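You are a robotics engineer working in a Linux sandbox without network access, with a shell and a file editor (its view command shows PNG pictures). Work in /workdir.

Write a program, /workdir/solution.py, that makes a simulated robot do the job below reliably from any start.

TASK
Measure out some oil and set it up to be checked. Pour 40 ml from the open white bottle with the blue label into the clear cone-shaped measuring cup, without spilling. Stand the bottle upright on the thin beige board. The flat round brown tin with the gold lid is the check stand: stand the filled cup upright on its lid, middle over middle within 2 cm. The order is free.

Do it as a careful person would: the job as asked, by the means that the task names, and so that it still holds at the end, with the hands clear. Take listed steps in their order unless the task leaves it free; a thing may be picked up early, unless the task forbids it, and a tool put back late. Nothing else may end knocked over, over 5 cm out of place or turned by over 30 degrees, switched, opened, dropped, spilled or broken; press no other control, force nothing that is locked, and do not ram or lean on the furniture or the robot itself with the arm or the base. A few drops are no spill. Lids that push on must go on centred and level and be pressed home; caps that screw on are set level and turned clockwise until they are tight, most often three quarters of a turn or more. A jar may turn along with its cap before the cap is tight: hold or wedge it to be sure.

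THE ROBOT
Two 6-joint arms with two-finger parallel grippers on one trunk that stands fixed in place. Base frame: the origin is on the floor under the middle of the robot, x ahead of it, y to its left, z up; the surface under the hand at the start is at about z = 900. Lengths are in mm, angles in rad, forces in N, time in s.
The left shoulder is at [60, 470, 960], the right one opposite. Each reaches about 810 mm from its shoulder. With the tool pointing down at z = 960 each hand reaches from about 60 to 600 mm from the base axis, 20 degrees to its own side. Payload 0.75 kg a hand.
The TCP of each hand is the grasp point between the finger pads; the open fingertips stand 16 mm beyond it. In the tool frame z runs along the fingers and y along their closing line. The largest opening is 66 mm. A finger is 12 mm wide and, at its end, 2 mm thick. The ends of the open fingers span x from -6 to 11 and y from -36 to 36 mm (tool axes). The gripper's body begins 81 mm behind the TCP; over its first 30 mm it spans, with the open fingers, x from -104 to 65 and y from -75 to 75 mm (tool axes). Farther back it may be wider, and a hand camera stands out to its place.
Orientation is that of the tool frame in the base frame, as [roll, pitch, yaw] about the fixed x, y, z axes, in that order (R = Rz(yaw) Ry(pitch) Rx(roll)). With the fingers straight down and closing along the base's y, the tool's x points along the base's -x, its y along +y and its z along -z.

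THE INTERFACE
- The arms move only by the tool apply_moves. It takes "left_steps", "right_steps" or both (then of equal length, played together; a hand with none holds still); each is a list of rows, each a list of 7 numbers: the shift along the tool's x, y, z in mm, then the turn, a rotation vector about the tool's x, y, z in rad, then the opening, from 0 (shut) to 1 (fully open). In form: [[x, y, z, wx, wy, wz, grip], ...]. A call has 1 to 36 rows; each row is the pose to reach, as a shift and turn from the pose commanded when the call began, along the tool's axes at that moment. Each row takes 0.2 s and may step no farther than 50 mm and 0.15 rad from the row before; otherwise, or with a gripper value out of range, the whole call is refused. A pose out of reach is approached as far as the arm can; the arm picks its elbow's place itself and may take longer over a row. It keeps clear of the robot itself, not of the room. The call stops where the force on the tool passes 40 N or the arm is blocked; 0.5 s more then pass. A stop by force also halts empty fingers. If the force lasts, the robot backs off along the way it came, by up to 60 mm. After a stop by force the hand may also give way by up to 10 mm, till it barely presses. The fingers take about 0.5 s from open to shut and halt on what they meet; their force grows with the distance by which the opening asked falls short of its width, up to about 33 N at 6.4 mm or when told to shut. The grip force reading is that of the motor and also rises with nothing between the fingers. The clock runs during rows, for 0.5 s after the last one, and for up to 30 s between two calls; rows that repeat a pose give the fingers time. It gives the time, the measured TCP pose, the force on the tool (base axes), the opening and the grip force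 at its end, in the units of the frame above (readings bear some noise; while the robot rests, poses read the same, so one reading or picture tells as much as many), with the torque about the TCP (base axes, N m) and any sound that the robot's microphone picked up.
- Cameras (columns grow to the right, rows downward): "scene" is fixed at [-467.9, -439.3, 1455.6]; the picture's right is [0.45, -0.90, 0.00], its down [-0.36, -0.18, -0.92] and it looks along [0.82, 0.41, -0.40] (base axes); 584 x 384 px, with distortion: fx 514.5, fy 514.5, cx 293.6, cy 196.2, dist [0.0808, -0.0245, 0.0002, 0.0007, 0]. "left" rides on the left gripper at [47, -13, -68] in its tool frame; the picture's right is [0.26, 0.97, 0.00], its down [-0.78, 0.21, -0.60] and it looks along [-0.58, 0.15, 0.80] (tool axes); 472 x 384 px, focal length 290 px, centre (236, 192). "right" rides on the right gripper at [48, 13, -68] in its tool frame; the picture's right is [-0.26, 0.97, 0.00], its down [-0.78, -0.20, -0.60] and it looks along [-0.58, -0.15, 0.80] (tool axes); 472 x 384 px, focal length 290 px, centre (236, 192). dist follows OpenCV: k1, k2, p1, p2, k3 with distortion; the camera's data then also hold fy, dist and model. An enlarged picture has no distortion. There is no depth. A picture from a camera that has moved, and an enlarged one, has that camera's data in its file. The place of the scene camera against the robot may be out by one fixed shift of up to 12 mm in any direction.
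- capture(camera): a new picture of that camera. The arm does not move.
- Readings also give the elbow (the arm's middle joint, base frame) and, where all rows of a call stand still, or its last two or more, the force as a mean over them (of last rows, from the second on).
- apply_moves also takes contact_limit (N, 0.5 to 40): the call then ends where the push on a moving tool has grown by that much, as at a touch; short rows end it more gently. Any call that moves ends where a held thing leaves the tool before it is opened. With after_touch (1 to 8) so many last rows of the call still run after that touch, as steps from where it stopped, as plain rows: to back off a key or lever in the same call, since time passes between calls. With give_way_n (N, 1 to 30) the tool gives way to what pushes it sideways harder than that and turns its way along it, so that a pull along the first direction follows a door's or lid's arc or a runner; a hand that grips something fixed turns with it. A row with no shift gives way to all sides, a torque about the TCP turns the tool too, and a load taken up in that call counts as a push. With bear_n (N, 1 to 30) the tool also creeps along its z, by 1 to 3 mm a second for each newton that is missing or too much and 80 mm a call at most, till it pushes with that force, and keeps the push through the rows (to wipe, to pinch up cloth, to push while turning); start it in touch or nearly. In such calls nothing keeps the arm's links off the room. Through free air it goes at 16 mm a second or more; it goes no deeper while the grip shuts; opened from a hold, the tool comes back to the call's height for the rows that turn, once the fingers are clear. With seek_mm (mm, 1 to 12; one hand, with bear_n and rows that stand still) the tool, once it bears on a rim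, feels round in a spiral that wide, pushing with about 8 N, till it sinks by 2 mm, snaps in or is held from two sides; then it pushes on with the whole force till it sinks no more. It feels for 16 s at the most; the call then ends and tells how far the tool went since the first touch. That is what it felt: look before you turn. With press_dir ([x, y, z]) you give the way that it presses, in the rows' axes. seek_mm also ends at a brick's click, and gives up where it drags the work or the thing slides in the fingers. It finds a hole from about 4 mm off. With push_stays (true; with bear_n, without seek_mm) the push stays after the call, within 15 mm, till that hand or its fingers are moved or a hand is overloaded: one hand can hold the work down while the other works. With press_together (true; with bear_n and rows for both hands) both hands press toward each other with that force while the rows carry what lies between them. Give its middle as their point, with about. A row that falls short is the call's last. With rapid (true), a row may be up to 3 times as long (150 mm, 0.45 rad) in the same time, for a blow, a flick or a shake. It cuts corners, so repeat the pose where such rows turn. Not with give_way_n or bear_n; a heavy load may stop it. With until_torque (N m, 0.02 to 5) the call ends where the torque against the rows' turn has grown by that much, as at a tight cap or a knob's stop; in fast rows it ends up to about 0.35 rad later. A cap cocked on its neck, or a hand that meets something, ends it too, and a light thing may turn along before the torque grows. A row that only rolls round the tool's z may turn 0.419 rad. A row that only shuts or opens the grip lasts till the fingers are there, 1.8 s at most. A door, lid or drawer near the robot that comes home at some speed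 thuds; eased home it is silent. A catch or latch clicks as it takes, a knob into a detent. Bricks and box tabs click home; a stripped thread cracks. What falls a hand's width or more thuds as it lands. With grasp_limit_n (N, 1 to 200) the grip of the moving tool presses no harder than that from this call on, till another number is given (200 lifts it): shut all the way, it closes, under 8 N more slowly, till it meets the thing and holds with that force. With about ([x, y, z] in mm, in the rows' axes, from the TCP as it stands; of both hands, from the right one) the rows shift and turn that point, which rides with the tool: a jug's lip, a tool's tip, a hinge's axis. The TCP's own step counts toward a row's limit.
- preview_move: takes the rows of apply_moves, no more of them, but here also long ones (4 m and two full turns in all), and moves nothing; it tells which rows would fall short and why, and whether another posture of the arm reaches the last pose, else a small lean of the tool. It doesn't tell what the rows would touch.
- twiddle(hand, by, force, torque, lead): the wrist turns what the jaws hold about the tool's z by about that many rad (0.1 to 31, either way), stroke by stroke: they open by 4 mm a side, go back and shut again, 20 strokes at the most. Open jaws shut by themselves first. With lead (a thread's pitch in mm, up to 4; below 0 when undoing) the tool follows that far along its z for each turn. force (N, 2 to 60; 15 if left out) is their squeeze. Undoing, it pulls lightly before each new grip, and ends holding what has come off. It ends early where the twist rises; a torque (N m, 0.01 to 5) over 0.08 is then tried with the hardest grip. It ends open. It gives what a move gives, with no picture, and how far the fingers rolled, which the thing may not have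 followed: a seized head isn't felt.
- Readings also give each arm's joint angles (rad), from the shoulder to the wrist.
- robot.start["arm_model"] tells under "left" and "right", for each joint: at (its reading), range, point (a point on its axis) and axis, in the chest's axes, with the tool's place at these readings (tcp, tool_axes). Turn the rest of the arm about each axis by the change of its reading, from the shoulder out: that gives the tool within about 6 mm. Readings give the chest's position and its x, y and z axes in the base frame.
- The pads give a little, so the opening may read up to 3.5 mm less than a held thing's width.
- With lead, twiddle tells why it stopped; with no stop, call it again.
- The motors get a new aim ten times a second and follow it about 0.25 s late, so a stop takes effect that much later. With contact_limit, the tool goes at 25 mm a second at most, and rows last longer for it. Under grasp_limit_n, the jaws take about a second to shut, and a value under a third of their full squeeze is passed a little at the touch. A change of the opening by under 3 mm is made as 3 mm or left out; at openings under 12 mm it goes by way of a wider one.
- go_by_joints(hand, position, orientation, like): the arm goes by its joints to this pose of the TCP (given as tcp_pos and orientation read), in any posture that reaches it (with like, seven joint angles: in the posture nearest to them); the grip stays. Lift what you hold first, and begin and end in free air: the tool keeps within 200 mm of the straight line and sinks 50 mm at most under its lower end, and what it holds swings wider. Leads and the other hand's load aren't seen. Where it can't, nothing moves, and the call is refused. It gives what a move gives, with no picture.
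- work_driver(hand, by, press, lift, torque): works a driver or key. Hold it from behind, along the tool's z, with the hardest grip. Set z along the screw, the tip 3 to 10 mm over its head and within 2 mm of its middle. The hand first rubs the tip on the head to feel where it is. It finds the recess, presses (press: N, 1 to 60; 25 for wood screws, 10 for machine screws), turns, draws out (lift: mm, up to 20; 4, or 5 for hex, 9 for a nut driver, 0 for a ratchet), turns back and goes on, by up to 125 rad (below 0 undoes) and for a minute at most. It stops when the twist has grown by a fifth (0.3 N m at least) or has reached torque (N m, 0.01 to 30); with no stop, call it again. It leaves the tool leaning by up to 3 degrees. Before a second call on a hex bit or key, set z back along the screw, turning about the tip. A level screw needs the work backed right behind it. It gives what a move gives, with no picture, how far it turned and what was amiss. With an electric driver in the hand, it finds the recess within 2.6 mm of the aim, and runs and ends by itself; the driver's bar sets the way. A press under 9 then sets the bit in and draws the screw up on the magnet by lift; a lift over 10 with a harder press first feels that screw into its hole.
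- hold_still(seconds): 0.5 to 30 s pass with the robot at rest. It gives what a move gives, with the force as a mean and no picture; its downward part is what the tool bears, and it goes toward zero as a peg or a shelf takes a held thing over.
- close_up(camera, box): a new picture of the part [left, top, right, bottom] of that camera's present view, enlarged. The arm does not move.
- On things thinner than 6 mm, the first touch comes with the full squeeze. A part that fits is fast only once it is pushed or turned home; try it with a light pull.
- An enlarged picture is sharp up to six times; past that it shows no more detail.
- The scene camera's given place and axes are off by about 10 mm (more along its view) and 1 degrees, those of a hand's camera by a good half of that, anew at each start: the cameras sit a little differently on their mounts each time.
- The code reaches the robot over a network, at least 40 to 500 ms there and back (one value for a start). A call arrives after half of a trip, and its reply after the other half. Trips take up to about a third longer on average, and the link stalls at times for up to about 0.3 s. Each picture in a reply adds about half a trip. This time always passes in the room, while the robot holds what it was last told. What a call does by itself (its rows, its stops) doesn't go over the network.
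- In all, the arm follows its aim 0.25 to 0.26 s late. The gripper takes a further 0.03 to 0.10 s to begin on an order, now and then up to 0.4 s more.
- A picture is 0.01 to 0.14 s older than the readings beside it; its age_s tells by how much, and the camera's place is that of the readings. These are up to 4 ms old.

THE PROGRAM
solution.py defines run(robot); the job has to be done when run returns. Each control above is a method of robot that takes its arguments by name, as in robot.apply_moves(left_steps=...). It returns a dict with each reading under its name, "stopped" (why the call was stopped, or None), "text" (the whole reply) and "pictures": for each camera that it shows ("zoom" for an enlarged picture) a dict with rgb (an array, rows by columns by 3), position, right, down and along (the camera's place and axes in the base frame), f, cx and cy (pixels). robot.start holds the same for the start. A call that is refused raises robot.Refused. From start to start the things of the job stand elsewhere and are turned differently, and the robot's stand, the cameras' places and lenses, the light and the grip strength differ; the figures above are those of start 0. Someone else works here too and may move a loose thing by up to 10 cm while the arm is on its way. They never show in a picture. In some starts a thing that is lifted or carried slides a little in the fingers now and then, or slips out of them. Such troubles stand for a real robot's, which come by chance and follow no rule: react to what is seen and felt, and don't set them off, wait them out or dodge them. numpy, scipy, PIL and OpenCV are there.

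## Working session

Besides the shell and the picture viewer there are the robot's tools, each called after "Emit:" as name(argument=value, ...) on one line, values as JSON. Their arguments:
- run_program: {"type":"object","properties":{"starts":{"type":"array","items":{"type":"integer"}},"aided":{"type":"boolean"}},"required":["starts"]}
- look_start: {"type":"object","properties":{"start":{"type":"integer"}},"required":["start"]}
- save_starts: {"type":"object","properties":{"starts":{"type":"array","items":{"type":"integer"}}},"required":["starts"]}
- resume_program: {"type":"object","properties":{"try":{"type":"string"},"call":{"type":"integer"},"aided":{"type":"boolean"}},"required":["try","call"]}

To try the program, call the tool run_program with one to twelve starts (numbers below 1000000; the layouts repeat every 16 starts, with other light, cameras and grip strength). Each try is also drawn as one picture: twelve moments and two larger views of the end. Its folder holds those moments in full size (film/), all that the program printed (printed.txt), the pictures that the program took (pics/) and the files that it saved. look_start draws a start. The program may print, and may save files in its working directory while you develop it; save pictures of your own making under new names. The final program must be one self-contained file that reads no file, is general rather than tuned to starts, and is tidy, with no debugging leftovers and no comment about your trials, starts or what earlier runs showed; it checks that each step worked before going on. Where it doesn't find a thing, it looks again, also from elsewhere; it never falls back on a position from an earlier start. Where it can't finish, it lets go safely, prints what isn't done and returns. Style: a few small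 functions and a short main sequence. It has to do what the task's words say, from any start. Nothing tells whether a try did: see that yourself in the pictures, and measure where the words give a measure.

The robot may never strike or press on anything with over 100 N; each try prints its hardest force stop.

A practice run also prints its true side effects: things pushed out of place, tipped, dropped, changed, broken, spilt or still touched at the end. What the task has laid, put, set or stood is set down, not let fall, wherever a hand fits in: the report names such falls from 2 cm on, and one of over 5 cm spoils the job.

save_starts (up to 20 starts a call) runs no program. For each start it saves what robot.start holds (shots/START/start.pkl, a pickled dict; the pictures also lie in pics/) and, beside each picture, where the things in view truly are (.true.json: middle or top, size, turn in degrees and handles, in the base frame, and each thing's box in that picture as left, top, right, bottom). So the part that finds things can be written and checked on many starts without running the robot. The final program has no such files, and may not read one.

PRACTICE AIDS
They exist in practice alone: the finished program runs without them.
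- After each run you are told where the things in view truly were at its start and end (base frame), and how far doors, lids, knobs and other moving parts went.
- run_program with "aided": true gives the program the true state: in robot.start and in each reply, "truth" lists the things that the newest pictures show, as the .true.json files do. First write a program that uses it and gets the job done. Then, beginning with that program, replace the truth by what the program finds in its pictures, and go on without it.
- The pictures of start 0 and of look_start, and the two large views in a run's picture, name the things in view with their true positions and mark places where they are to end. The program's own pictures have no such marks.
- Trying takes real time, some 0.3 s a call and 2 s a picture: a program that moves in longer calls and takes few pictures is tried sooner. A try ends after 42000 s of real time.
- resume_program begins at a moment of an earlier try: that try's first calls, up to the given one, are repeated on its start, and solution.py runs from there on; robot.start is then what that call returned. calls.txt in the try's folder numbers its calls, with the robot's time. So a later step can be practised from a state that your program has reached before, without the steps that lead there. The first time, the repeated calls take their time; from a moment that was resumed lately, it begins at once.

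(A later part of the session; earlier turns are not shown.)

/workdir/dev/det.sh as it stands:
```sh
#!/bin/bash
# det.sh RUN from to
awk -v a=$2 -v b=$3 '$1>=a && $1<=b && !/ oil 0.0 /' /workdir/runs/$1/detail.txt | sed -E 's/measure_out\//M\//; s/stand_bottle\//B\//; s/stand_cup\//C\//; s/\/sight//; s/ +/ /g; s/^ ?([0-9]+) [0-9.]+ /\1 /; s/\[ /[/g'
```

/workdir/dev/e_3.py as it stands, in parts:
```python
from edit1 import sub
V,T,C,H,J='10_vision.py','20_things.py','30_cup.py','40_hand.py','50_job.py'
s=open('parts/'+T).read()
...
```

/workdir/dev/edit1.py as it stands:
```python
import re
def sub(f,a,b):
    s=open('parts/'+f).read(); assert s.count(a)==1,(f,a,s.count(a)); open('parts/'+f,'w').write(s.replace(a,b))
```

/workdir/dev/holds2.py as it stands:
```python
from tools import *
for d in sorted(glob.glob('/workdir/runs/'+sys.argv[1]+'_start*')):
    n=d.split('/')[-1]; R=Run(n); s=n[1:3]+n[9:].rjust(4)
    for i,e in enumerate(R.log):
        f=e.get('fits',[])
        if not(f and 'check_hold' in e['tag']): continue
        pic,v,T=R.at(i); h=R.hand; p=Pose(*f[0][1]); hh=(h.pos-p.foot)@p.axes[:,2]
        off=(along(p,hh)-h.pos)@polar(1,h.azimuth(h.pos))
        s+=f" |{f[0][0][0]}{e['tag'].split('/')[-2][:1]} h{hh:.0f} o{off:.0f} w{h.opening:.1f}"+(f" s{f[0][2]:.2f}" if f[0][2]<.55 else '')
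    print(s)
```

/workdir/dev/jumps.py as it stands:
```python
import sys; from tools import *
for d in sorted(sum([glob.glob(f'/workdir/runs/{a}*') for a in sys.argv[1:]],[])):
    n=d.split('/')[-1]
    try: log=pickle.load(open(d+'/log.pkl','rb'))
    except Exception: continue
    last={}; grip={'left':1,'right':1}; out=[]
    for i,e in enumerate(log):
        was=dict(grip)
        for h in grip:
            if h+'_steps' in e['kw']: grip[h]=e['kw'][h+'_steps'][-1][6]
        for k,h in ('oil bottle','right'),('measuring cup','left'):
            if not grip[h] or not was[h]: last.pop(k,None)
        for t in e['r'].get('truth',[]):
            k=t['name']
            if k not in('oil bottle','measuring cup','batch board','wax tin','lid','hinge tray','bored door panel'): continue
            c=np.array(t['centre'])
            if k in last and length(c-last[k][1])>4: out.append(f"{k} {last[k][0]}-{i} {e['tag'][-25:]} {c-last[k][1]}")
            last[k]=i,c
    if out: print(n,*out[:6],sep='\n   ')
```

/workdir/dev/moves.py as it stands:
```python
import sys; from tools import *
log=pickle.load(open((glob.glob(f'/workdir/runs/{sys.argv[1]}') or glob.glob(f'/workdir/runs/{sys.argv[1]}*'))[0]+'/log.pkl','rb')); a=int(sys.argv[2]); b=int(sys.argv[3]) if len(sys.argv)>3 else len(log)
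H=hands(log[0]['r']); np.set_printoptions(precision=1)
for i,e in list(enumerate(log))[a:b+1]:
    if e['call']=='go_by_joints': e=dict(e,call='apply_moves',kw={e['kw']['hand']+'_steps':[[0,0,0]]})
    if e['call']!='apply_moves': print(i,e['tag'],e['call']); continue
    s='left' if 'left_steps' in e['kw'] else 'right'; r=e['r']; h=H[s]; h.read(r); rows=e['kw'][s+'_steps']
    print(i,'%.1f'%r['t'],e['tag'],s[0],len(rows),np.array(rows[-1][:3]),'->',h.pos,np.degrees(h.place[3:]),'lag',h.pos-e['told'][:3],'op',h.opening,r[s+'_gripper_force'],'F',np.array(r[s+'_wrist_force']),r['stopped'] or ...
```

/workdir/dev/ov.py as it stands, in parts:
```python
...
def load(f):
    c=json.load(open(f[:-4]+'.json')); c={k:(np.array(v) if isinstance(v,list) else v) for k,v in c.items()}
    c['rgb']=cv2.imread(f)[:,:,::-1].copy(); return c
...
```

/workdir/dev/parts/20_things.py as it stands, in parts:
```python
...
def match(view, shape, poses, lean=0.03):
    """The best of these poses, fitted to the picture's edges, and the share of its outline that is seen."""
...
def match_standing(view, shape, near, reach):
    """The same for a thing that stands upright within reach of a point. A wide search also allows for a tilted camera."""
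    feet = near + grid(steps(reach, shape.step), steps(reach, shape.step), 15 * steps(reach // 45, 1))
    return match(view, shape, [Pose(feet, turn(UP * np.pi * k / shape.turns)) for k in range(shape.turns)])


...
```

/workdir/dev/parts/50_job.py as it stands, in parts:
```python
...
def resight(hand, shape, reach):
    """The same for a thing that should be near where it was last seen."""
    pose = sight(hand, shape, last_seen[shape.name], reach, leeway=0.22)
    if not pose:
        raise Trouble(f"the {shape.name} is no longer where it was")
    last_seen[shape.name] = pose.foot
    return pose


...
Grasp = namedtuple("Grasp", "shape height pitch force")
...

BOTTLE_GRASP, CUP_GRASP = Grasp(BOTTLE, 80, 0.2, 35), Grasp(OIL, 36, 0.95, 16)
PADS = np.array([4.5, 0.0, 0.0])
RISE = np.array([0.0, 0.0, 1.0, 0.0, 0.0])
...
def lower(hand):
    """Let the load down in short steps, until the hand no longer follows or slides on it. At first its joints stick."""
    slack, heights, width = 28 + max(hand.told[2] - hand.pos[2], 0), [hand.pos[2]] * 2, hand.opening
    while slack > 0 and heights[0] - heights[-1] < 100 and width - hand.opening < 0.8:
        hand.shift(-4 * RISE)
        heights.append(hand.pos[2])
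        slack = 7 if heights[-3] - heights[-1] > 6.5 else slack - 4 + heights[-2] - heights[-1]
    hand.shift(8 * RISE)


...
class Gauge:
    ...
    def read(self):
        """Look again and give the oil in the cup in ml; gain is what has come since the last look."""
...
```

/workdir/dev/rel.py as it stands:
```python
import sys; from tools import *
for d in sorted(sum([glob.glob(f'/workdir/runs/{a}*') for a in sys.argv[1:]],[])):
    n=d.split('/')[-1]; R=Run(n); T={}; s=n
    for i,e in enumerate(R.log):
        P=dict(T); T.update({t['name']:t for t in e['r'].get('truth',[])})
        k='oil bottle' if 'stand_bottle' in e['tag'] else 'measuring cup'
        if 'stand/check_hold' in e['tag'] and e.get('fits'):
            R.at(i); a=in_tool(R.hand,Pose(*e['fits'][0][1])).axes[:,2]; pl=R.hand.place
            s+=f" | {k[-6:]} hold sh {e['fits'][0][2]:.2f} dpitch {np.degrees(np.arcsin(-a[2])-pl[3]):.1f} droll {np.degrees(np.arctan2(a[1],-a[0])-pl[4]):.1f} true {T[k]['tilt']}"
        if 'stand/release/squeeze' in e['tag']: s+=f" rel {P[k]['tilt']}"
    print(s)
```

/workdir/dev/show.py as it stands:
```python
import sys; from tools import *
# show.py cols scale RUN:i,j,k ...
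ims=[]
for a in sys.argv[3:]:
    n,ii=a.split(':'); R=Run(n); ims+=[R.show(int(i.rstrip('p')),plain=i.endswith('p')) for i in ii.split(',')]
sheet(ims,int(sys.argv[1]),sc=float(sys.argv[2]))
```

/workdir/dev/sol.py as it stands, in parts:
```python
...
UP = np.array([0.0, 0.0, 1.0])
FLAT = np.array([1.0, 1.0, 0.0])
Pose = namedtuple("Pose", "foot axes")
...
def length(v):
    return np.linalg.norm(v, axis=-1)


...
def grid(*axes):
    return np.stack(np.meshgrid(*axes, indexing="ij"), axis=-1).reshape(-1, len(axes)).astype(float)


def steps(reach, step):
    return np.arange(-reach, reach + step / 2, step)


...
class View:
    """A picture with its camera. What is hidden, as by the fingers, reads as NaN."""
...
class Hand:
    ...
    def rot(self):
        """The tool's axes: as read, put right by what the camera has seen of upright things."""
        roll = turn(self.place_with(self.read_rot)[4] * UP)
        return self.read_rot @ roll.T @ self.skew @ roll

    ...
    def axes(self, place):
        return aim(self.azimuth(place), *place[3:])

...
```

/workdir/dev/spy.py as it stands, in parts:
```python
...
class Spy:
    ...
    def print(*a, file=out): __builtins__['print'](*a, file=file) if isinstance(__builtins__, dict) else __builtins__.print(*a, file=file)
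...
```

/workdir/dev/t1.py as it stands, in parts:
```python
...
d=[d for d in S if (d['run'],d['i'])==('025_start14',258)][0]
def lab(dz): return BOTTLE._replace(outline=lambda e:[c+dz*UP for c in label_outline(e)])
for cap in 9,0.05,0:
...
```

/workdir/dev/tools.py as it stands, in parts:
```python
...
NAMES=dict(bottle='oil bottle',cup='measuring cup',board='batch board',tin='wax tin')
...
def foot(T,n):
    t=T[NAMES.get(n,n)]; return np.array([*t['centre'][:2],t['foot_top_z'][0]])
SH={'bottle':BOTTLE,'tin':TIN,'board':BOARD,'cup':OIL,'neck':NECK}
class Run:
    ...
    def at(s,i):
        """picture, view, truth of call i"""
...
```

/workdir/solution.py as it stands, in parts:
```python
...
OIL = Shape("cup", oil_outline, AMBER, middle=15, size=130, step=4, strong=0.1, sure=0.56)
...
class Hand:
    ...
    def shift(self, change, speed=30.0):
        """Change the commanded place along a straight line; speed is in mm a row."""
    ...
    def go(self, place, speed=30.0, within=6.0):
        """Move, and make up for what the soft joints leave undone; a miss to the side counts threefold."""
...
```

```bash
cd /workdir/dev; cat > genall.py <<'EOF'
from tools import *
out=[]
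for d in sorted(glob.glob('/workdir/runs/02[124-9]_start*')):
    n=d.split('/')[-1]; R=Run(n)
    for i,e in enumerate(R.log):
        f=e.get('fits',[])
        if not f or f[0][0] in('bottle','neck') or (n=='025_start50' and i>221) or (n=='024_start12' and i>130) or (n=='026_start49' and i>220): continue
        k=f[0][0]
        if k=='cup' and 'stand_cup' not in e['tag']: continue
        if 'off_middle' in e['tag']: continue
        pic,v,T=R.at(i); h=R.hand; t=foot(T,k) if NAMES[k] in T else None
        out.append(dict(run=n[1:3]+'_'+n[9:],i=i,k=k,tag=e['tag'],V=(pic,v.eye,v.axes,[h.pos+q@h.rot.T for q in h.fingers if h.grip==1],h.balance),fit=Pose(*f[0][1]),share=f[0][2],true=t,tcp=h.pos.copy()))
pickle.dump(out,open('genall.pkl','wb')); print(len(out))
EOF
python genall.py; cat > genvar.py <<'EOF'
from tools import *
from multiprocessing import Pool
S=pickle.load(open('genall.pkl','rb'))
def kind(d):
    t=d['tag']; wide=d['V'][0]['f']<330
    return d['k']+' '+('hold' if 'check_hold' in t else 'take' if t.endswith('take/sight') else ('watch' if t.endswith('stand/sight') else 'find')+('W' if wide else ''))
def one(d):
    r=np.random.default_rng(d['i']); v=View(*d['V']); k=kind(d); sh=SH[d['k']]; near=d['fit'].foot; t0=time.time()
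    if 'hold' in k: p,s=match(v,sh,[Pose(near+r.uniform(-3,3,3)+grid(steps(4,2),steps(4,2),steps(20,2)),d['fit'].axes)],lean=.08)
    elif 'take' in k:
        reach=max(12,.6*length((near-d['tcp'])*FLAT)); p,s=match_standing(v,sh,near+r.uniform(-1,1,3)*[reach/2,reach/2,5],reach)
    elif 'W' in k or 'watch' in k:
        ray=v.axes[2] if d['true'] is None else d['true']-v.eye
        near=d['true'] if 'watch' in k else near*FLAT+900*UP
        p,s=match_standing(v,sh,near+r.uniform(-1,1,3)*[20,20,0],145)
    else: p,s=match_standing(v,sh,near*FLAT+(900 if d['true'] is None else d['true'][2])*UP+r.uniform(-1,1,3)*[20,20,0],45)
    return (*p.foot,s,time.time()-t0,*(p.foot-d['true'] if d['true'] is not None else [999]*3),*p.axes.ravel())
if __name__=='__main__':
    with Pool(2) as P: O=np.array(P.map(one,S))
    pickle.dump(O,open('genvar.pkl','wb'))
    for k in sorted(set(map(kind,S))):
        J=np.array([j for j,d in enumerate(S) if kind(d)==k]); o=O[J]; e=length(o[:,5:7]); good=e<70
        nm=lambda j:f"{S[J[j]]['run']}:{S[J[j]]['i']}"
        print(k,len(J),'t %.1f'%o[:,4].max(),'true',np.percentile(o[good,3],[0,5,50]),'low',[(nm(j),int(100*o[j,3])) for j in np.argsort(o[:,3]+9*~good)[:3]],'false',[(nm(j),int(100*o[j,3]),int(100*S[J[j]]['share'])) for j in np.argsort(-o[:,3]) if not good[j]][:4])
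EOF
time python genvar.py
```

```text
476
board find 39 t 0.4 true [0.71 0.81 1.  ] low [('25_14:292', 70), ('25_49:214', 75), ('26_12:10', 83)] false [('22_9:4', 41, 31), ('22_10:4', 35, 22), ('24_10:6', 29, 25)]
board findW 79 t 1.6 true [0.53 0.74 1.  ] low [('24_26:6', 53), ('25_58:6', 54), ('22_9:8', 77)] false [('24_10:4', 66, 65), ('22_10:2', 66, 60), ('25_49:6', 61, 54), ('26_49:6', 60, 52)]
board watch 27 t 1.4 true [0.77 0.8  0.9 ] low [('21_6:166', 77), ('22_9:181', 79), ('22_0:164', 81)] false []
board watchW 4 t 1.4 true [0.77 0.78 0.84] low [('25_51:181', 77), ('21_4:191', 83), ('22_11:176', 85)] false []
cup find 64 t 0.5 true [0.41 0.49 0.73] low [('21_0:289', 41), ('21_0:374', 44), ('21_0:326', 45)] false [('21_0:386', 61, 75), ('21_0:410', 51, 30), ('21_0:404', 51, 35), ('21_0:396', 48, 27)]
cup findW 8 t 0.9 true [0.71 0.71 0.74] low [('21_0:285', 70), ('21_0:380', 73), ('21_0:332', 75)] false [('21_0:330', 57, 0), ('21_0:283', 16, 0), ('21_0:378', 14, 0), ('21_0:384', 9, 0)]
cup hold 45 t 0.5 true [0.28 0.62 0.78] low [('21_0:230', 27), ('21_0:233', 27), ('25_12:411', 61)] false []
cup take 122 t 0.5 true [0.65 0.78 0.88] low [('21_0:298', 64), ('24_10:318', 70), ('21_0:352', 73)] false []
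tin find 27 t 0.1 true [0.8  0.81 0.93] low [('25_12:394', 80), ('24_26:434', 80), ('26_12:203', 82)] false []
tin findW 34 t 0.5 true [0.76 0.78 0.91] low [('22_9:244', 76), ('25_12:392', 77), ('26_12:201', 77)] false [('24_14:236', 43, 28), ('24_15:206', 32, 19), ('22_0:189', 30, 23), ('22_8:236', 30, 21)]
tin watch 7 t 0.2 true [0.87 0.87 0.91] low [('24_15:237', 86), ('26_50:238', 86), ('26_14:321', 89)] false []
tin watchW 20 t 0.2 true [0.85 0.85 0.91] low [('25_14:391', 84), ('24_14:266', 84), ('25_49:323', 86)] false []
real	1m39.310s
user	3m11.171s
sys	0m1.056s
```

```bash
cd /workdir/dev; python - <<'EOF'
from edit1 import sub
sub('50_job.py','reach, leeway=0.22)','reach, leeway=0.1)')
EOF
./build.sh dev/spy.py; python jumps.py 026 | cut -c1-220; python - <<'EOF'
from genvar import *
O=pickle.load(open('genvar.pkl','rb'))
print(sorted(int(100*O[j,3]) for j,d in enumerate(S) if kind(d)=='cup find' and d['run']!='21_0'))
EOF
```

```text
026_start12
   measuring cup 254-255 tand_cup/stand/release/go [-5.  7.  0.]
   wax tin 254-255 tand_cup/stand/release/go [-5.  8.  0.]
026_start49
   oil bottle 215-216 stand_bottle/take/go [10.  4.  0.]
   oil bottle 217-218 stand_bottle/take/go [14.  8.  2.]
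   oil bottle 220-221 stand_bottle/take/go [25. 15. -3.]
   oil bottle 222-223 stand_bottle/take/go [  9.  61. -39.]
   measuring cup 223-224 stand_bottle/take/squeeze [-4.  3.  0.]
[72, 75, 76, 76, 76, 79, 80, 80, 80, 82, 82, 85, 86, 86, 86, 86, 88, 88, 88, 88, 91, 92]
```

```bash
cd /workdir/dev; python moves.py 026_start12 246 257 | cut -c1-190; ./det.sh 026_start12 199 257 | cut -c1-130 | tail -12; python rel.py 026 | cut -c1-200; python show.py 2 1 026_start12:252,257 > /dev/null
```

```text
246 304.3 stand_cup/stand/lower l 1 [2.6 0.  3.1] -> [318.9  46.9 963.5] [49.5 -0.1] lag [ 0.8 -1.3  3.2] op 58.0 14.6 F [ 1.5 -0.5 10.6]  
247 305.4 stand_cup/stand/lower l 1 [2.6 0.  3.1] -> [319.5  46.6 963.3] [49.  -0.1] lag [ 1.4 -1.6  7. ] op 58.0 14.4 F [ 1.8 -2.1 12.9]  
248 306.5 stand_cup/stand/lower l 1 [2.6 0.  3.1] -> [320.3  45.7 963. ] [48.4 -0.1] lag [ 2.2 -2.5 10.7] op 58.0 15.0 F [ 1.  -1.4 15.4]  
249 307.6 stand_cup/stand/lower l 1 [2.6 0.  3.1] -> [320.1  45.5 961.1] [48.1 -0.1] lag [ 2.  -2.7 12.8] op 58.0 14.5 F [ 2.2 -2.8 16.6]  
250 308.8 stand_cup/stand/lower l 1 [2.6 0.  3.1] -> [320.5  45.1 955.3] [48.2 -0.1] lag [ 2.4 -3.1 11. ] op 56.8 15.1 F [ 2.9 -3.7 15.4]  
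251 310.0 stand_cup/stand/lower l 1 [-5.2 -0.  -6.1] -> [319.8  46.1 954.6] [48.6 -0. ] lag [ 1.7 -2.1  2.3] op 56.8 14.7 F [-1.1  0.   4.1]  
252 stand_cup/stand/off_middle close_up
253 312.5 stand_cup/stand/release/squeeze l 1 [0. 0. 0.] -> [319.1  46.4 954.1] [49.  -0.1] lag [ 1.  -1.8  1.8] op 66.1 0.1 F [-1.3 -0.3 -0.4]  
254 313.8 stand_cup/stand/release l 1 [-5.2 -0.  -6.1] -> [317.   50.4 950.5] [50.9 -0.4] lag [-1.1  2.2 -9.8] op 66.1 0.1 F [-4.3  7.4 -2.5]  
255 316.3 stand_cup/stand/release/go l 8 [ 45.1   0.1 -62.8] -> [279.5 109.8 966.5] [51.3 -0.2] lag [  0.6  -2.4 -12.5] op 66.1 0.1 F [  6.4 -14.   -2.9]  
256 318.6 stand_cup/stand/release/go l 7 [-118.5   -0.4 -140.1] -> [ 280.   110.5 1146.6] [51.5 -0.1] lag [  1.1  -1.7 -15.9] op 66.1 0.1 F [-2.7  4.4 -8.7]  
257 stand_cup/stand/off_middle close_up
227 C/stand tin 1.00 [337.6 30.4 897.6] err [21.6 -11.6 -2.4] tilt 3.1
228 C/stand tin 1.00 [325.4 28.6 889.5] err [9.4 -13.4 -10.5] tilt 1.1
231 C/stand/off_middle cup 0.69 [320.4 20.2 944.6] err [5.4 -17.8 3.6] tilt 1.6
231 C/stand/off_middle tin 0.95 [325.2 32.9 893.8] err [9.2 -9.1 -6.2] tilt 0.4
231 MISS cup [2.9 9.7] true [1. 4.] gap 20
252 C/stand/off_middle cup 0.60 [325.5 25.3 932.2] err [2.5 -20.7 4.2] tilt 0.9
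252 C/stand/off_middle tin 0.92 [325.7 33. 893.5] err [9.7 -9. -6.5] tilt 0.5
252 MISS cup [-6.9 -3.6] true [-7. -4.] gap 0
257 C/stand/off_middle cup 0.90 [321.3 33. 931.9] err [3.3 -20. 3.9] tilt 0.9
257 C/stand/off_middle tin 1.00 [320.1 40.2 894.4] err [9.1 -9.8 -5.6] tilt 0.7
257 MISS cup [-7.3 -3.1] true [-7. -3.] gap 0
257 The cup stands on the tin, 8 mm from its middle.
026_start12 | bottle hold sh 0.57 dpitch 6.3 droll 3.7 true 2 rel 2 | ng cup hold sh 0.69 dpitch -0.2 droll -1.8 true 5 rel 0
026_start14 | bottle hold sh 0.83 dpitch 5.0 droll 1.0 true 5 rel 0 | ng cup hold sh 0.79 dpitch 0.3 droll 0.1 true 1 rel 0
026_start49 | bottle hold sh 0.72 dpitch 4.0 droll -1.0 true 3
026_start50 | bottle hold sh 0.76 dpitch 0.8 droll 1.4 true 0 rel 0 | ng cup hold sh 0.78 dpitch -0.1 droll -4.7 true 3 rel 2
026_start52 | bottle hold sh 0.27 dpitch 9.1 droll -6.0 true 15 | bottle hold sh 0.78 dpitch 5.0 droll 1.8 true 1 rel 0 | ng cup hold sh 0.80 dpitch 0.8 droll -2.7 true 0 rel 0
026_start53 | bottle hold sh 0.79 dpitch 0.8 droll 0.1 true 1 rel 0 | ng cup hold sh 0.82 dpitch 0.4 droll -0.4 true 3 rel 0
```

View /workdir/dev/v.png

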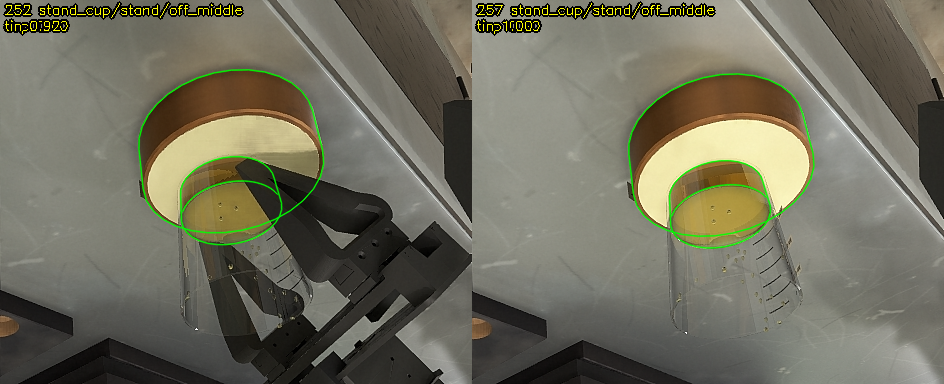

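```bash
cd /workdir/dev; cat > lowall.py <<'EOF'
from tools import *
out=[]
for d in sorted(glob.glob('/workdir/runs/02[0-24-9]_start*')):
    n=d.split('/')[-1]; log=pickle.load(open(d+'/log.pkl','rb')); rows=[]; T={}; last={}
    for i,e in enumerate(log):
        T.update({t['name']:t for t in e['r'].get('truth',[])})
        if e['tag'].endswith('lower') and e['call']=='apply_moves' and 'told' in e:
            side='left' if 'left_steps' in e['kw'] else 'right'; k='measuring cup' if side=='left' else 'oil bottle'
            if not rows: rows.append(last[side])
            rows.append((e['r'][side+'_tcp_pos'][2],e['r'][side+'_opening'],T[k]['centre'][2],e['told'][2],e['r'][side+'_wrist_force'][2])); sd=side; tag=e['tag']
        else:
            if rows: out.append((n[1:3]+'_'+n[9:],i,sd,tag,np.array(rows[:-1]))); rows=[]
            if e['call']=='apply_moves' and 'told' in e:
                side='left' if 'left_steps' in e['kw'] else 'right'; k='measuring cup' if side=='left' else 'oil bottle'
                if k in T: last[side]=(e['r'][side+'_tcp_pos'][2],e['r'][side+'_opening'],T[k]['centre'][2],e['told'][2],e['r'][side+'_wrist_force'][2])
pickle.dump(out,open('lowall.pkl','wb')); print(len(out))
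for n,i,sd,tag,r in out:
    c=np.argmax(r[:,2]<=r[:,2].min()+.6); dz=np.clip(-np.diff(r[:,0]),0,9).round().astype(int)
    if n[:2] in('25','26') and n!='25_50': print(n,sd[0],'%+d'%(r[0,0]-r[0,3]),''.join(map(str,dz[:c]))+'|'+''.join(map(str,dz[c:])),end='   ')
EOF
python lowall.py
```

```text
124
25_12 r -18 00024544|00   25_12 r -5 335443443|00   25_12 r -8 12354433|00   25_12 l -20 2221123232|0024324400   25_12 l -18 22211324445342|00   25_14 r -12 0000000000|   25_14 r -9 21253444200|   25_14 r -17 00244444444200|   25_14 r -6 22444454100|   25_14 r -8 3123444441|0   25_14 r -12 102444444410|0   25_14 l -11 12222444|00   25_49 r -8 024444300|   25_49 r -4 224453|00   25_49 r -8 0054343|00   25_49 r -3 0444540|1   25_49 r -8 01453440|10   25_49 l -7 01444454451|00   25_49 l -12 321323443442|10   25_51 r -9 004354441|00   25_51 r -4 23443441|00   25_51 l -7 114444443|00   25_51 l -15 2212123545411|1   25_58 r -25 000023534410|   25_58 r -8 11244441|00   25_58 r -9 10443444|00   25_58 r -4 32544440|0   25_58 l -6 05444431|01   26_12 r -7 11454330|0   26_12 l -20 11211133221|0026   26_14 r -21 |0004200000000   26_14 r -9 122444434200|   26_14 r -12 00344444353|00   26_14 r -8 11344445440|10   26_14 l -11 12113442|00   26_49 r -10 212444544436445330|0   26_50 r -9 1124443442|00   26_50 l -12 1221233443|00   26_50 l -15 002234344444|00   26_52 r -8 105344444544443|00   26_52 r -8 0144532|00   26_52 r -14 0044444421|0   26_52 l -21 01221123340|10   26_53 r -9 02344444411|0   26_53 r -12 00344544454100|   26_53 l -8 12254422|0   
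```

```bash
cd /workdir/dev; python - <<'EOF'
from tools import *
L=pickle.load(open('lowall.pkl','rb')); pre=[]; post=[]
for n,i,sd,tag,r in L:
    z=r[:,0]; above=r[:,2]-r[:,2].min()
    k=[j for j in range(2,len(z)) if z[0]-z[j]>6]
    a=[(z[j-2]-z[j],n,i,j,round(above[j],1)) for j in k if above[j]>1.5]
    if a: pre.append(min(a))
    b=[z[j-2]-z[j] for j in k if above[j-2]<=1]
    if b: post.append((round(min(b),1),n,i))
print([(round(float(p[0]),1),*p[1:4],float(p[4])) for p in sorted(pre)[:8]]); print(len(post),[(float(a),b,c) for a,b,c in sorted(post)[-8:]])
for n,i,sd,tag,r in L:
    if n=='26_12' and sd=='left' or n=='25_12' and i==444: print(-np.diff(r[:,0]).round(1))
EOF
```

```text
[(1.1, '22_9', 307, 6, 25.0), (2.1, '25_12', 444, 5, 11.0), (2.1, '25_12', 468, 5, 31.0), (2.2, '26_52', 333, 6, 14.0), (2.2, '26_12', 252, 5, 12.0), (2.7, '20_2', 284, 5, 16.0), (3.0, '25_51', 288, 6, 21.0), (3.1, '25_49', 363, 3, 29.0)]
118 [(1.3, '20_7', 182), (1.3, '25_58', 338), (1.4, '25_51', 288), (1.5, '26_52', 333), (1.7, '20_13', 278), (1.8, '26_53', 284), (2.1, '20_7', 278), (2.6, '21_6', 273)]
[ 1.6  2.2  2.1  0.9  1.2  1.7  3.1  1.8  2.8  2.4  0.2 -0.   1.5  3.8  2.7  1.5  4.3  3.6  0.3  0.1]
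[1.4 0.7 2.4 0.9 1.3 1.  3.  3.4 2.3 2.4 1.4 0.2 0.3 1.9 5.8]
```

```bash
cd /workdir/dev; python - <<'EOF'
from edit1 import sub
J='50_job.py'
sub(J,'''        slack = 7 if heights[-3] - heights[-1] > 6.5 else slack - 4 + heights[-2] - heights[-1]
''','''        lately = heights[-3] - heights[-1]
        if lately < 0.9 and heights[0] - heights[-1] > 12:
            break
        slack = 7 if lately > 6.5 else slack - 4 + heights[-2] - heights[-1]
''')
sub(J,'''    hand.shift(8 * RISE)
    hand.go(hand.backed''','''    hand.shift(12 * RISE)
    hand.go(hand.backed''')
sub(J,'Grasp(OIL, 36,','Grasp(OIL, 39,')
EOF
./build.sh dev/spy.py; sed -i 's/label_outline/bottle_outline/g' tools.py; python -c "import ast;ast.parse(open('/workdir/solution.py').read())"
```

```text
(no output)
```

Emit:
run_program(starts=[49,50,54,55,56,57], aided=true)

```text
start 49: the program ran to its end; ended at 368 s after 260 calls; force stops 0; side effects: none; picture: runs/027_start49/film.png
truly, at the start (base frame, mm): oil bottle middle [428.0, -139.0, 979.0], turned -135.0 degrees; measuring cup middle [393.0, -36.0, 938.0], turned -120.0 degrees; batch board middle [332.0, -409.0, 903.0], turned 63.0 degrees; wax tin middle [365.0, 156.0, 914.0], turned -15.0 degrees; lid middle [300.0, -130.0, 908.0], turned -90.0 degrees; hinge arm middle [547.0, -329.0, 940.0], turned to -0.0 degrees (shut 0.0, open 100.0); hinge arm middle [547.0, -411.0, 940.0], turned to -0.0 degrees (shut 0.0, open 100.0); cup hinge middle [565.0, -328.0, 910.0], turned -88.0 degrees; door panel middle [644.0, 328.0, 963.0], turned -90.0 degrees; hinge arm middle [625.0, -329.0, 940.0], turned to -0.0 degrees (shut 0.0, open 100.0); door panel middle [644.0, 331.0, 945.0], turned -91.0 degrees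; cup hinge middle [565.0, -412.0, 910.0], turned -93.0 degrees; door panel middle [645.0, 337.0, 927.0], turned -89.0 degrees
truly, at the end (base frame, mm): oil bottle middle [336.0, -406.0, 985.0], turned -175.0 degrees; measuring cup middle [361.0, 152.0, 966.0], turned -109.0 degrees; batch board middle [332.0, -409.0, 903.0], turned 63.0 degrees; wax tin middle [365.0, 156.0, 914.0], turned -15.0 degrees; lid middle [300.0, -130.0, 908.0], turned -90.0 degrees; door panel middle [644.0, 328.0, 963.0], turned -90.0 degrees; bored door panel middle [640.0, -65.0, 909.0], turned -89.0 degrees; door panel middle [644.0, 331.0, 945.0], turned -91.0 degrees; door panel middle [645.0, 337.0, 927.0], turned -89.0 degrees; hinge arm middle [547.0, -329.0, 940.0], turned to -0.0 degrees (shut 0.0, open 100.0); door panel middle [645.0, 340.0, 909.0], turned -90.0 degrees
truly, parts that move: hinge arm turns from 0 (shut) to 100 (open) degrees: -0 at the start, -0 to -0 on the way, -0 at the end; hinge arm turns from 0 (shut) to 100 (open) degrees: -0 at the start, -0 to -0 on the way, -0 at the end; hinge arm turns from 0 (shut) to 100 (open) degrees: -0 at the start, -0 to -0 on the way, -0 at the end; hinge arm turns from 0 (shut) to 100 (open) degrees: -0 at the start, -0 to -0 on the way, -0 at the end; hinge arm turns from 0 (shut) to 100 (open) degrees: -0 at the start, -0 to -0 on the way, -0 at the end; air valve lever turns from 0 (shut) to 90 (open) degrees: 90 at the start, 90 to 90 on the way, 90 at the end; emergency stop button slides from 0 (shut) to 12 (open) mm: 0 at the start, 0 to 0 on the way, 0 at the end; mains switch turns from 0 (shut) to 90 (open) degrees: 90 at the start, 90 to 90 on the way, 90 at the end
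172 The cup holds 41 ml.
200 The bottle stands on the board, 4 mm from its middle.
260 The cup stands on the tin, 5 mm from its middle.

start 50: the program ran to its end; ended at 302 s after 303 calls; force stops 0; side effects: none; picture: runs/027_start50/film.png
truly, at the start (base frame, mm): oil bottle middle [389.0, -113.0, 979.0], turned -142.0 degrees; measuring cup middle [296.0, 20.0, 938.0], turned -26.0 degrees; batch board middle [404.0, -356.0, 903.0], turned 100.0 degrees; wax tin middle [417.0, 285.0, 914.0], turned 27.0 degrees; lid middle [300.0, -80.0, 908.0], turned -90.0 degrees; door panel middle [644.0, 378.0, 963.0], turned -90.0 degrees; hinge arm middle [547.0, -279.0, 940.0], turned to -0.0 degrees (shut 0.0, open 100.0); door panel middle [644.0, 381.0, 945.0], turned -91.0 degrees; door panel middle [645.0, 387.0, 927.0], turned -89.0 degrees; door panel middle [645.0, 390.0, 909.0], turned -90.0 degrees; cup hinge middle [565.0, -278.0, 910.0], turned -88.0 degrees; hinge arm middle [547.0, -361.0, 940.0], turned to -0.0 degrees (shut 0.0, open 100.0)
truly, at the end (base frame, mm): oil bottle middle [409.0, -350.0, 985.0], turned -169.0 degrees; measuring cup middle [409.0, 283.0, 966.0], turned 6.0 degrees; batch board middle [404.0, -356.0, 903.0], turned 100.0 degrees; wax tin middle [417.0, 285.0, 914.0], turned 27.0 degrees; lid middle [300.0, -80.0, 908.0], turned -90.0 degrees; door panel middle [644.0, 378.0, 963.0], turned -90.0 degrees; door panel middle [644.0, 381.0, 945.0], turned -91.0 degrees; door panel middle [645.0, 387.0, 927.0], turned -89.0 degrees; door panel middle [645.0, 390.0, 909.0], turned -90.0 degrees; bored door panel middle [640.0, -15.0, 909.0], turned -89.0 degrees; hinge arm middle [547.0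, -279.0, 940.0], turned to -0.0 degrees (shut 0.0, open 100.0)
truly, parts that move: hinge arm turns from 0 (shut) to 100 (open) degrees: -0 at the start, -0 to -0 on the way, -0 at the end; hinge arm turns from 0 (shut) to 100 (open) degrees: -0 at the start, -0 to -0 on the way, -0 at the end; hinge arm turns from 0 (shut) to 100 (open) degrees: -0 at the start, -0 to -0 on the way, -0 at the end; hinge arm turns from 0 (shut) to 100 (open) degrees: -0 at the start, -0 to -0 on the way, -0 at the end; hinge arm turns from 0 (shut) to 100 (open) degrees: -0 at the start, -0 to -0 on the way, -0 at the end; second cup bit turns from 0 (shut) to 360 (open) degrees: 0 at the start, 0 to 0 on the way, 0 at the end; hinge arm turns from 0 (shut) to 100 (open) degrees: -0 at the start, -0 to -0 on the way, -0 at the end; air valve lever turns from 0 (shut) to 90 (open) degrees: 90 at the start, 90 to 90 on the way, 90 at the end
177 The cup holds 40 ml.
245 The bottle stands on the board, 7 mm from its middle.
303 The cup stands on the tin, 8 mm from its middle.

start 54: the program ran to its end; ended at 302 s after 320 calls; force stops 0; side effects: none; picture: runs/027_start54/film.png
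truly, at the start (base frame, mm): oil bottle middle [425.0, -138.0, 979.0], turned 103.0 degrees; measuring cup middle [292.0, -17.0, 938.0], turned 63.0 degrees; batch board middle [361.0, -437.0, 903.0], turned 166.0 degrees; wax tin middle [373.0, 211.0, 914.0], turned -143.0 degrees; lid middle [300.0, -130.0, 908.0], turned -90.0 degrees; hinge arm middle [547.0, -329.0, 940.0], turned to -0.0 degrees (shut 0.0, open 100.0); cup hinge middle [565.0, -328.0, 910.0], turned -88.0 degrees; hinge arm middle [547.0, -411.0, 940.0], turned to -0.0 degrees (shut 0.0, open 100.0); door panel middle [644.0, 328.0, 963.0], turned -90.0 degrees; hinge arm middle [625.0, -329.0, 940.0], turned to -0.0 degrees (shut 0.0, open 100.0); door panel middle [644.0, 331.0, 945.0], turned -91.0 degrees; cup hinge middle [565.0, -412.0, 910.0], turned -93.0 degrees; door panel middle [645.0, 337.0, 927.0], turned -89.0 degrees
truly, at the end (base frame, mm): oil bottle middle [365.0, -435.0, 985.0], turned 66.0 degrees; measuring cup middle [370.0, 204.0, 966.0], turned 99.0 degrees; batch board middle [361.0, -437.0, 903.0], turned 166.0 degrees; wax tin middle [373.0, 211.0, 914.0], turned -143.0 degrees; lid middle [300.0, -130.0, 908.0], turned -90.0 degrees; door panel middle [644.0, 328.0, 963.0], turned -90.0 degrees; door panel middle [644.0, 331.0, 945.0], turned -91.0 degrees; door panel middle [645.0, 337.0, 927.0], turned -89.0 degrees; door panel middle [645.0, 340.0, 909.0], turned -90.0 degrees; bored door panel middle [640.0, -65.0, 909.0], turned -89.0 degrees
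truly, parts that move: hinge arm turns from 0 (shut) to 100 (open) degrees: -0 at the start, -0 to -0 on the way, -0 at the end; hinge arm turns from 0 (shut) to 100 (open) degrees: -0 at the start, -0 to -0 on the way, -0 at the end; hinge arm turns from 0 (shut) to 100 (open) degrees: -0 at the start, -0 to -0 on the way, -0 at the end; hinge arm turns from 0 (shut) to 100 (open) degrees: -0 at the start, -0 to -0 on the way, -0 at the end; hinge arm turns from 0 (shut) to 100 (open) degrees: -0 at the start, -0 to -0 on the way, -0 at the end; air valve lever turns from 0 (shut) to 90 (open) degrees: 90 at the start, 90 to 90 on the way, 90 at the end; pressure knob turns from 0 (shut) to 180 (open) degrees: 120 at the start, 120 to 120 on the way, 120 at the end; drill bit turns from 0 (shut) to 360 (open) degrees: 0 at the start, 0 to 0 on the way, 0 at the end
169 The cup holds 40 ml.
211 The bottle stands on the board, 4 mm from its middle.
239 Trouble: the cup has slipped.
320 The cup stands on the tin, 6 mm from its middle.

start 55: the program ran to its end; ended at 392 s after 354 calls; force stops 0; side effects: none; picture: runs/027_start55/film.png
truly, at the start (base frame, mm): oil bottle middle [400.0, -190.0, 979.0], turned -90.0 degrees; measuring cup middle [425.0, -99.0, 938.0], turned 46.0 degrees; batch board middle [367.0, -330.0, 903.0], turned 59.0 degrees; wax tin middle [369.0, 212.0, 914.0], turned 40.0 degrees; lid middle [300.0, -130.0, 908.0], turned -90.0 degrees; second cup bit middle [395.0, 809.0, 1102.0], turned to 0.0 degrees (shut 0.0, open 360.0); second boring head middle [394.0, 809.0, 1290.0], slid to -0.0 (shut 0.0, open 192.0); hinge arm middle [547.0, -329.0, 940.0], turned to -0.0 degrees (shut 0.0, open 100.0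); cup hinge middle [565.0, -328.0, 910.0], turned -88.0 degrees; hinge arm middle [547.0, -411.0, 940.0], turned to -0.0 degrees (shut 0.0, open 100.0); hinge arm middle [625.0, -329.0, 940.0], turned to -0.0 degrees (shut 0.0, open 100.0); door panel middle [644.0, 328.0, 963.0], turned -90.0 degrees; door panel middle [644.0, 331.0, 945.0], turned -91.0 degrees; door panel middle [645.0, 337.0, 927.0], turned -89.0 degrees
truly, at the end (base frame, mm): oil bottle middle [368.0, -329.0, 985.0], turned -107.0 degrees; measuring cup middle [372.0, 205.0, 966.0], turned 56.0 degrees; batch board middle [367.0, -330.0, 903.0], turned 59.0 degrees; wax tin middle [369.0, 212.0, 914.0], turned 40.0 degrees; lid middle [300.0, -130.0, 908.0], turned -90.0 degrees; door panel middle [644.0, 328.0, 963.0], turned -90.0 degrees; door panel middle [644.0, 331.0, 945.0], turned -91.0 degrees; door panel middle [645.0, 337.0, 927.0], turned -89.0 degrees; door panel middle [645.0, 340.0, 909.0], turned -90.0 degrees; bored door panel middle [640.0, -65.0, 909.0], turned -89.0 degrees
truly, parts that move: second cup bit turns from 0 (shut) to 360 (open) degrees: 0 at the start, 0 to 0 on the way, 0 at the end; second boring head slides from 0 (shut) to 192 (open) mm: -0 at the start, -0 to -0 on the way, -0 at the end; hinge arm turns from 0 (shut) to 100 (open) degrees: -0 at the start, -0 to -0 on the way, -0 at the end; hinge arm turns from 0 (shut) to 100 (open) degrees: -0 at the start, -0 to -0 on the way, -0 at the end; hinge arm turns from 0 (shut) to 100 (open) degrees: -0 at the start, -0 to -0 on the way, -0 at the end; hinge arm turns from 0 (shut) to 100 (open) degrees: -0 at the start, -0 to -0 on the way, -0 at the end; hinge arm turns from 0 (shut) to 100 (open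) degrees: -0 at the start, -0 to -0 on the way, -0 at the end; hinge arm turns from 0 (shut) to 100 (open) degrees: -0 at the start, -0 to -0 on the way, -0 at the end
180 The cup holds 40 ml.
208 The bottle stands on the board, 1 mm from its middle.
239 Trouble: the cup has slipped.
354 The cup stands on the tin, 8 mm from its middle.

start 56: the program ran to its end; ended at 323 s after 292 calls; force stops 0; side effects: none; picture: runs/027_start56/film.png
truly, at the start (base frame, mm): oil bottle middle [396.0, -99.0, 979.0], turned -154.0 degrees; measuring cup middle [426.0, -8.0, 938.0], turned 94.0 degrees; batch board middle [399.0, -359.0, 903.0], turned 150.0 degrees; wax tin middle [325.0, 125.0, 914.0], turned -46.0 degrees; lid middle [300.0, -130.0, 908.0], turned -90.0 degrees; hinge arm middle [547.0, -329.0, 940.0], turned to -0.0 degrees (shut 0.0, open 100.0); door panel middle [644.0, 328.0, 963.0], turned -90.0 degrees; door panel middle [644.0, 331.0, 945.0], turned -91.0 degrees; door panel middle [645.0, 337.0, 927.0], turned -89.0 degrees
truly, at the end (base frame, mm): oil bottle middle [391.0, -359.0, 985.0], turned 177.0 degrees; measuring cup middle [330.0, 127.0, 966.0], turned 94.0 degrees; batch board middle [399.0, -359.0, 903.0], turned 150.0 degrees; wax tin middle [325.0, 125.0, 914.0], turned -46.0 degrees; lid middle [300.0, -130.0, 908.0], turned -90.0 degrees; door panel middle [644.0, 328.0, 963.0], turned -90.0 degrees; door panel middle [644.0, 331.0, 945.0], turned -91.0 degrees; door panel middle [645.0, 337.0, 927.0], turned -89.0 degrees
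truly, parts that move: hinge arm turns from 0 (shut) to 100 (open) degrees: -0 at the start, -0 to -0 on the way, -0 at the end; hinge arm turns from 0 (shut) to 100 (open) degrees: -0 at the start, -0 to -0 on the way, -0 at the end; hinge arm turns from 0 (shut) to 100 (open) degrees: -0 at the start, -0 to -0 on the way, -0 at the end; hinge arm turns from 0 (shut) to 100 (open) degrees: -0 at the start, -0 to -0 on the way, -0 at the end; hinge arm turns from 0 (shut) to 100 (open) degrees: -0 at the start, -0 to -0 on the way, -0 at the end; hinge arm turns from 0 (shut) to 100 (open) degrees: -0 at the start, -0 to -0 on the way, -0 at the end; air valve lever turns from 0 (shut) to 90 (open) degrees: 90 at the start, 90 to 90 on the way, 90 at the end; mains switch turns from 0 (shut) to 90 (open) degrees: 90 at the start, 90 to 90 on the way, 90 at the end
192 The cup holds 39 ml.
239 The bottle stands on the board, 8 mm from its middle.
292 The cup stands on the tin, 5 mm from its middle.

start 57: the program ran to its end; ended at 538 s after 364 calls; force stops 0; side effects: none; picture: runs/027_start57/film.png
truly, at the start (base frame, mm): oil bottle middle [470.0, -131.0, 979.0], turned -100.0 degrees; measuring cup middle [404.0, 16.0, 938.0], turned 45.0 degrees; batch board middle [448.0, -392.0, 903.0], turned 124.0 degrees; wax tin middle [444.0, 168.0, 914.0], turned 31.0 degrees; lid middle [350.0, -130.0, 908.0], turned -90.0 degrees; second cup bit middle [445.0, 809.0, 1102.0], turned to 0.0 degrees (shut 0.0, open 360.0); second boring head middle [444.0, 809.0, 1290.0], slid to -0.0 (shut 0.0, open 192.0); hinge arm middle [597.0, -329.0, 940.0], turned to -0.0 degrees (shut 0.0, open 100.0); cup hinge middle [615.0, -328.0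, 910.0], turned -88.0 degrees; hinge arm middle [597.0, -411.0, 940.0], turned to -0.0 degrees (shut 0.0, open 100.0)
truly, at the end (base frame, mm): oil bottle middle [448.0, -393.0, 985.0], turned -129.0 degrees; measuring cup middle [444.0, 172.0, 966.0], turned 60.0 degrees; batch board middle [448.0, -392.0, 903.0], turned 124.0 degrees; wax tin middle [444.0, 168.0, 914.0], turned 31.0 degrees; lid middle [350.0, -130.0, 908.0], turned -90.0 degrees; door panel middle [694.0, 328.0, 963.0], turned -90.0 degrees; door panel middle [694.0, 331.0, 945.0], turned -91.0 degrees; door panel middle [695.0, 337.0, 927.0], turned -89.0 degrees; door panel middle [695.0, 340.0, 909.0], turned -90.0 degrees; bored door panel middle [690.0, -65.0, 909.0], turned -89.0 degrees
truly, parts that move: second cup bit turns from 0 (shut) to 360 (open) degrees: 0 at the start, 0 to 0 on the way, 0 at the end; second boring head slides from 0 (shut) to 192 (open) mm: -0 at the start, -0 to -0 on the way, -0 at the end; hinge arm turns from 0 (shut) to 100 (open) degrees: -0 at the start, -0 to -0 on the way, -0 at the end; hinge arm turns from 0 (shut) to 100 (open) degrees: -0 at the start, -0 to -0 on the way, -0 at the end; hinge arm turns from 0 (shut) to 100 (open) degrees: -0 at the start, -0 to -0 on the way, -0 at the end; hinge arm turns from 0 (shut) to 100 (open) degrees: -0 at the start, -0 to -0 on the way, -0 at the end; hinge arm turns from 0 (shut) to 100 (open) degrees: -0 at the start, -0 to -0 on the way, -0 at the end; hinge arm turns from 0 (shut) to 100 (open) degrees: -0 at the start, -0 to -0 on the way, -0 at the end
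40 Trouble: the board is not to be seen.
235 The cup holds 40 ml.
290 The bottle stands on the board, 17 mm from its middle.
364 The cup stands on the tin, 4 mm from its middle.
```

```bash
cd /workdir/dev; ./det.sh 027_start57 1 60 | grep -E "board|Trouble" | cut -c1-110 | awk '$4>0.45 || /Trouble/'; ./det.sh 027_start57 236 290 | cut -c1-120;  python holds2.py 027; python jumps.py 027 | cut -c1-200
```

```text
4 M/find board 0.62 [464.1 166.8 891.1] err [16.1 558.8 -8.9] tilt 2.5
10 M/find board 0.60 [435.9 -407.2 903.7] err [-12.1 -15.2 3.7] tilt 1.0
12 M/find board 0.67 [441.5 -402.7 897.3] err [-6.5 -10.7 -2.7] tilt 1.7
14 M/find board 0.50 [477.1 196.3 860.8] err [29.1 588.3 -39.2] tilt 1.9
18 M/find board 0.46 [419.4 104.1 941.5] err [-28.6 496.1 41.5] tilt 5.0
20 M/find board 0.65 [437.5 -407.9 906.3] err [-10.5 -15.9 6.3] tilt 0.9
22 M/find board 0.68 [441.2 -402.7 897.6] err [-6.8 -10.7 -2.4] tilt 1.7
30 M/find board 0.71 [637.6 -386.9 909.7] err [189.6 5.1 9.7] tilt 2.0
32 M/find board 0.50 [637.2 -371.3 909.4] err [189.2 20.7 9.4] tilt 1.5
34 M/find board 0.48 [455.9 214.1 843.7] err [7.9 606.1 -56.3] tilt 0.7
40 Trouble: the board is not to be seen.
54 M/find board 0.52 [451.4 163.8 892.9] err [3.4 555.8 -7.1] tilt 3.8
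58 M/find board 0.50 [432.4 -400.2 900.5] err [-15.6 -8.2 0.5] tilt 1.6
60 M/find board 0.50 [466.7 198.1 855.7] err [18.7 590.1 -44.3] tilt 2.3
238 B/stand/check_hold bottle 0.69 [437.9 -402.4 977.6] err [4.9 6.6 -4.4] tilt 0.7
240 B/stand/watch board 0.81 [460.8 -405.9 846.5] err [12.8 -13.9 -53.5] tilt 2.6
241 B/stand/watch board 0.69 [444.4 -382.8 891.4] err [-3.6 9.2 -8.6] tilt 1.6
243 B/stand/watch board 0.81 [440.1 -376.9 897.8] err [-7.9 15.1 -2.2] tilt 2.0
244 B/stand/watch board 0.65 [447.4 -386.1 908.8] err [-0.6 5.9 8.8] tilt 1.3
246 B/stand/watch board 0.81 [470.7 -419.3 887.6] err [22.7 -27.3 -12.4] tilt 1.2
247 B/stand/watch board 0.85 [450. -387.5 893.8] err [2. 4.5 -6.2] tilt 0.7
250 B/stand/off_middle bottle 0.76 [445.4 -403.7 935.7] err [3.4 3.3 0.7] tilt 0.9
250 B/stand/off_middle board 0.96 [447.6 -383.3 900.3] err [-0.4 8.7 0.3] tilt 1.2
250 MISS bottle [-3.2 32.1] true [6. 15.] gap 25
266 B/stand/off_middle bottle 0.76 [446.3 -370.9 906.5] err [3.3 3.1 0.5] tilt 1.0
266 B/stand/off_middle board 0.91 [450.8 -388.2 900.3] err [2.8 3.8 0.3] tilt 1.3
266 MISS bottle [4.2 -16.7] true [5. -18.] gap 0
285 B/stand/off_middle bottle 0.75 [451.7 -389.3 907. ] err [3.7 3.7 1. ] tilt 1.3
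285 B/stand/off_middle board 0.94 [450.9 -387.6 900.4] err [2.9 4.4 0.4] tilt 0.9
285 MISS bottle [-1.6 3.3] true [0. 1.] gap 0
290 B/stand/off_middle bottle 0.86 [450. -387.3 906.8] err [2. 5.7 0.8] tilt 0.2
290 B/stand/off_middle board 0.88 [470. -420.2 879.7] err [22. -28.2 -20.3] tilt 1.7
290 MISS bottle [-4.2 16.8] true [0. 1.] gap 0
290 The bottle stands on the board, 17 mm from its middle.
27  49 |bt h86 o-2 w54.6 |bp h86 o-2 w54.6 |bs h86 o-2 w54.6 |ct h38 o-3 w59.7 |cs h37 o-3 w59.7
27  50 |bt h84 o-0 w55.4 |bp h84 o-0 w55.4 |bs h85 o-1 w55.3 |ct h43 o-6 w59.9 |cs h42 o-7 w59.8
27  54 |bt h84 o-1 w55.5 |bp h90 o-6 w54.9 |bs h90 o-6 w54.9 |ct h46 o0 w60.5 s0.47 |cs h33 o-5 w58.9 s0.38 |ct h43 o-3 w60.5 |cs h43 o-3 w60.5
27  55 |bt h85 o-0 w56.8 |bp h85 o-1 w56.8 |bs h88 o-1 w56.4 |ct h49 o2 w61.1 s0.54 |cs h56 o1 w61.4 |ct h41 o-4 w60.4 |cs h41 o-5 w59.4
27  56 |bt h84 o0 w55.2 |bp h85 o-1 w55.2 |bs h85 o-8 w53.0 |ct h40 o-5 w60.8 |cs h41 o-4 w60.8
27  57 |bt h84 o-3 w54.9 |bp h84 o-2 w54.9 |bs h85 o-3 w54.6 |ct h42 o-4 w60.3 |cs h44 o-3 w60.3
```

```bash
cd /workdir/dev; grep -n check_hold /workdir/runs/027_start5[45]/detail.txt | grep cup | awk '{print $1,$2}' | sed 's/.*start//' | tr '\n' ' '; python show.py 4 0.8 027_start57:12,22,241,290,30 027_start54:233,238 027_start55:233 > /dev/null 2>&1 || echo fail
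```

```text
54/detail.txt:210:234 209.8 54/detail.txt:211:239 218.5 54/detail.txt:220:290 270.5 54/detail.txt:221:295 278.9 55/detail.txt:216:234 247.7 55/detail.txt:217:239 258.3 55/detail.txt:226:288 318.1 55/detail.txt:227:293 328.4 fail
```

```bash
cd /workdir/dev; python show.py 4 0.8 027_start57:12,22,241,290 027_start54:234,239 027_start55:234,239 2>&1 | tail -3
```

```text
(no output)
```

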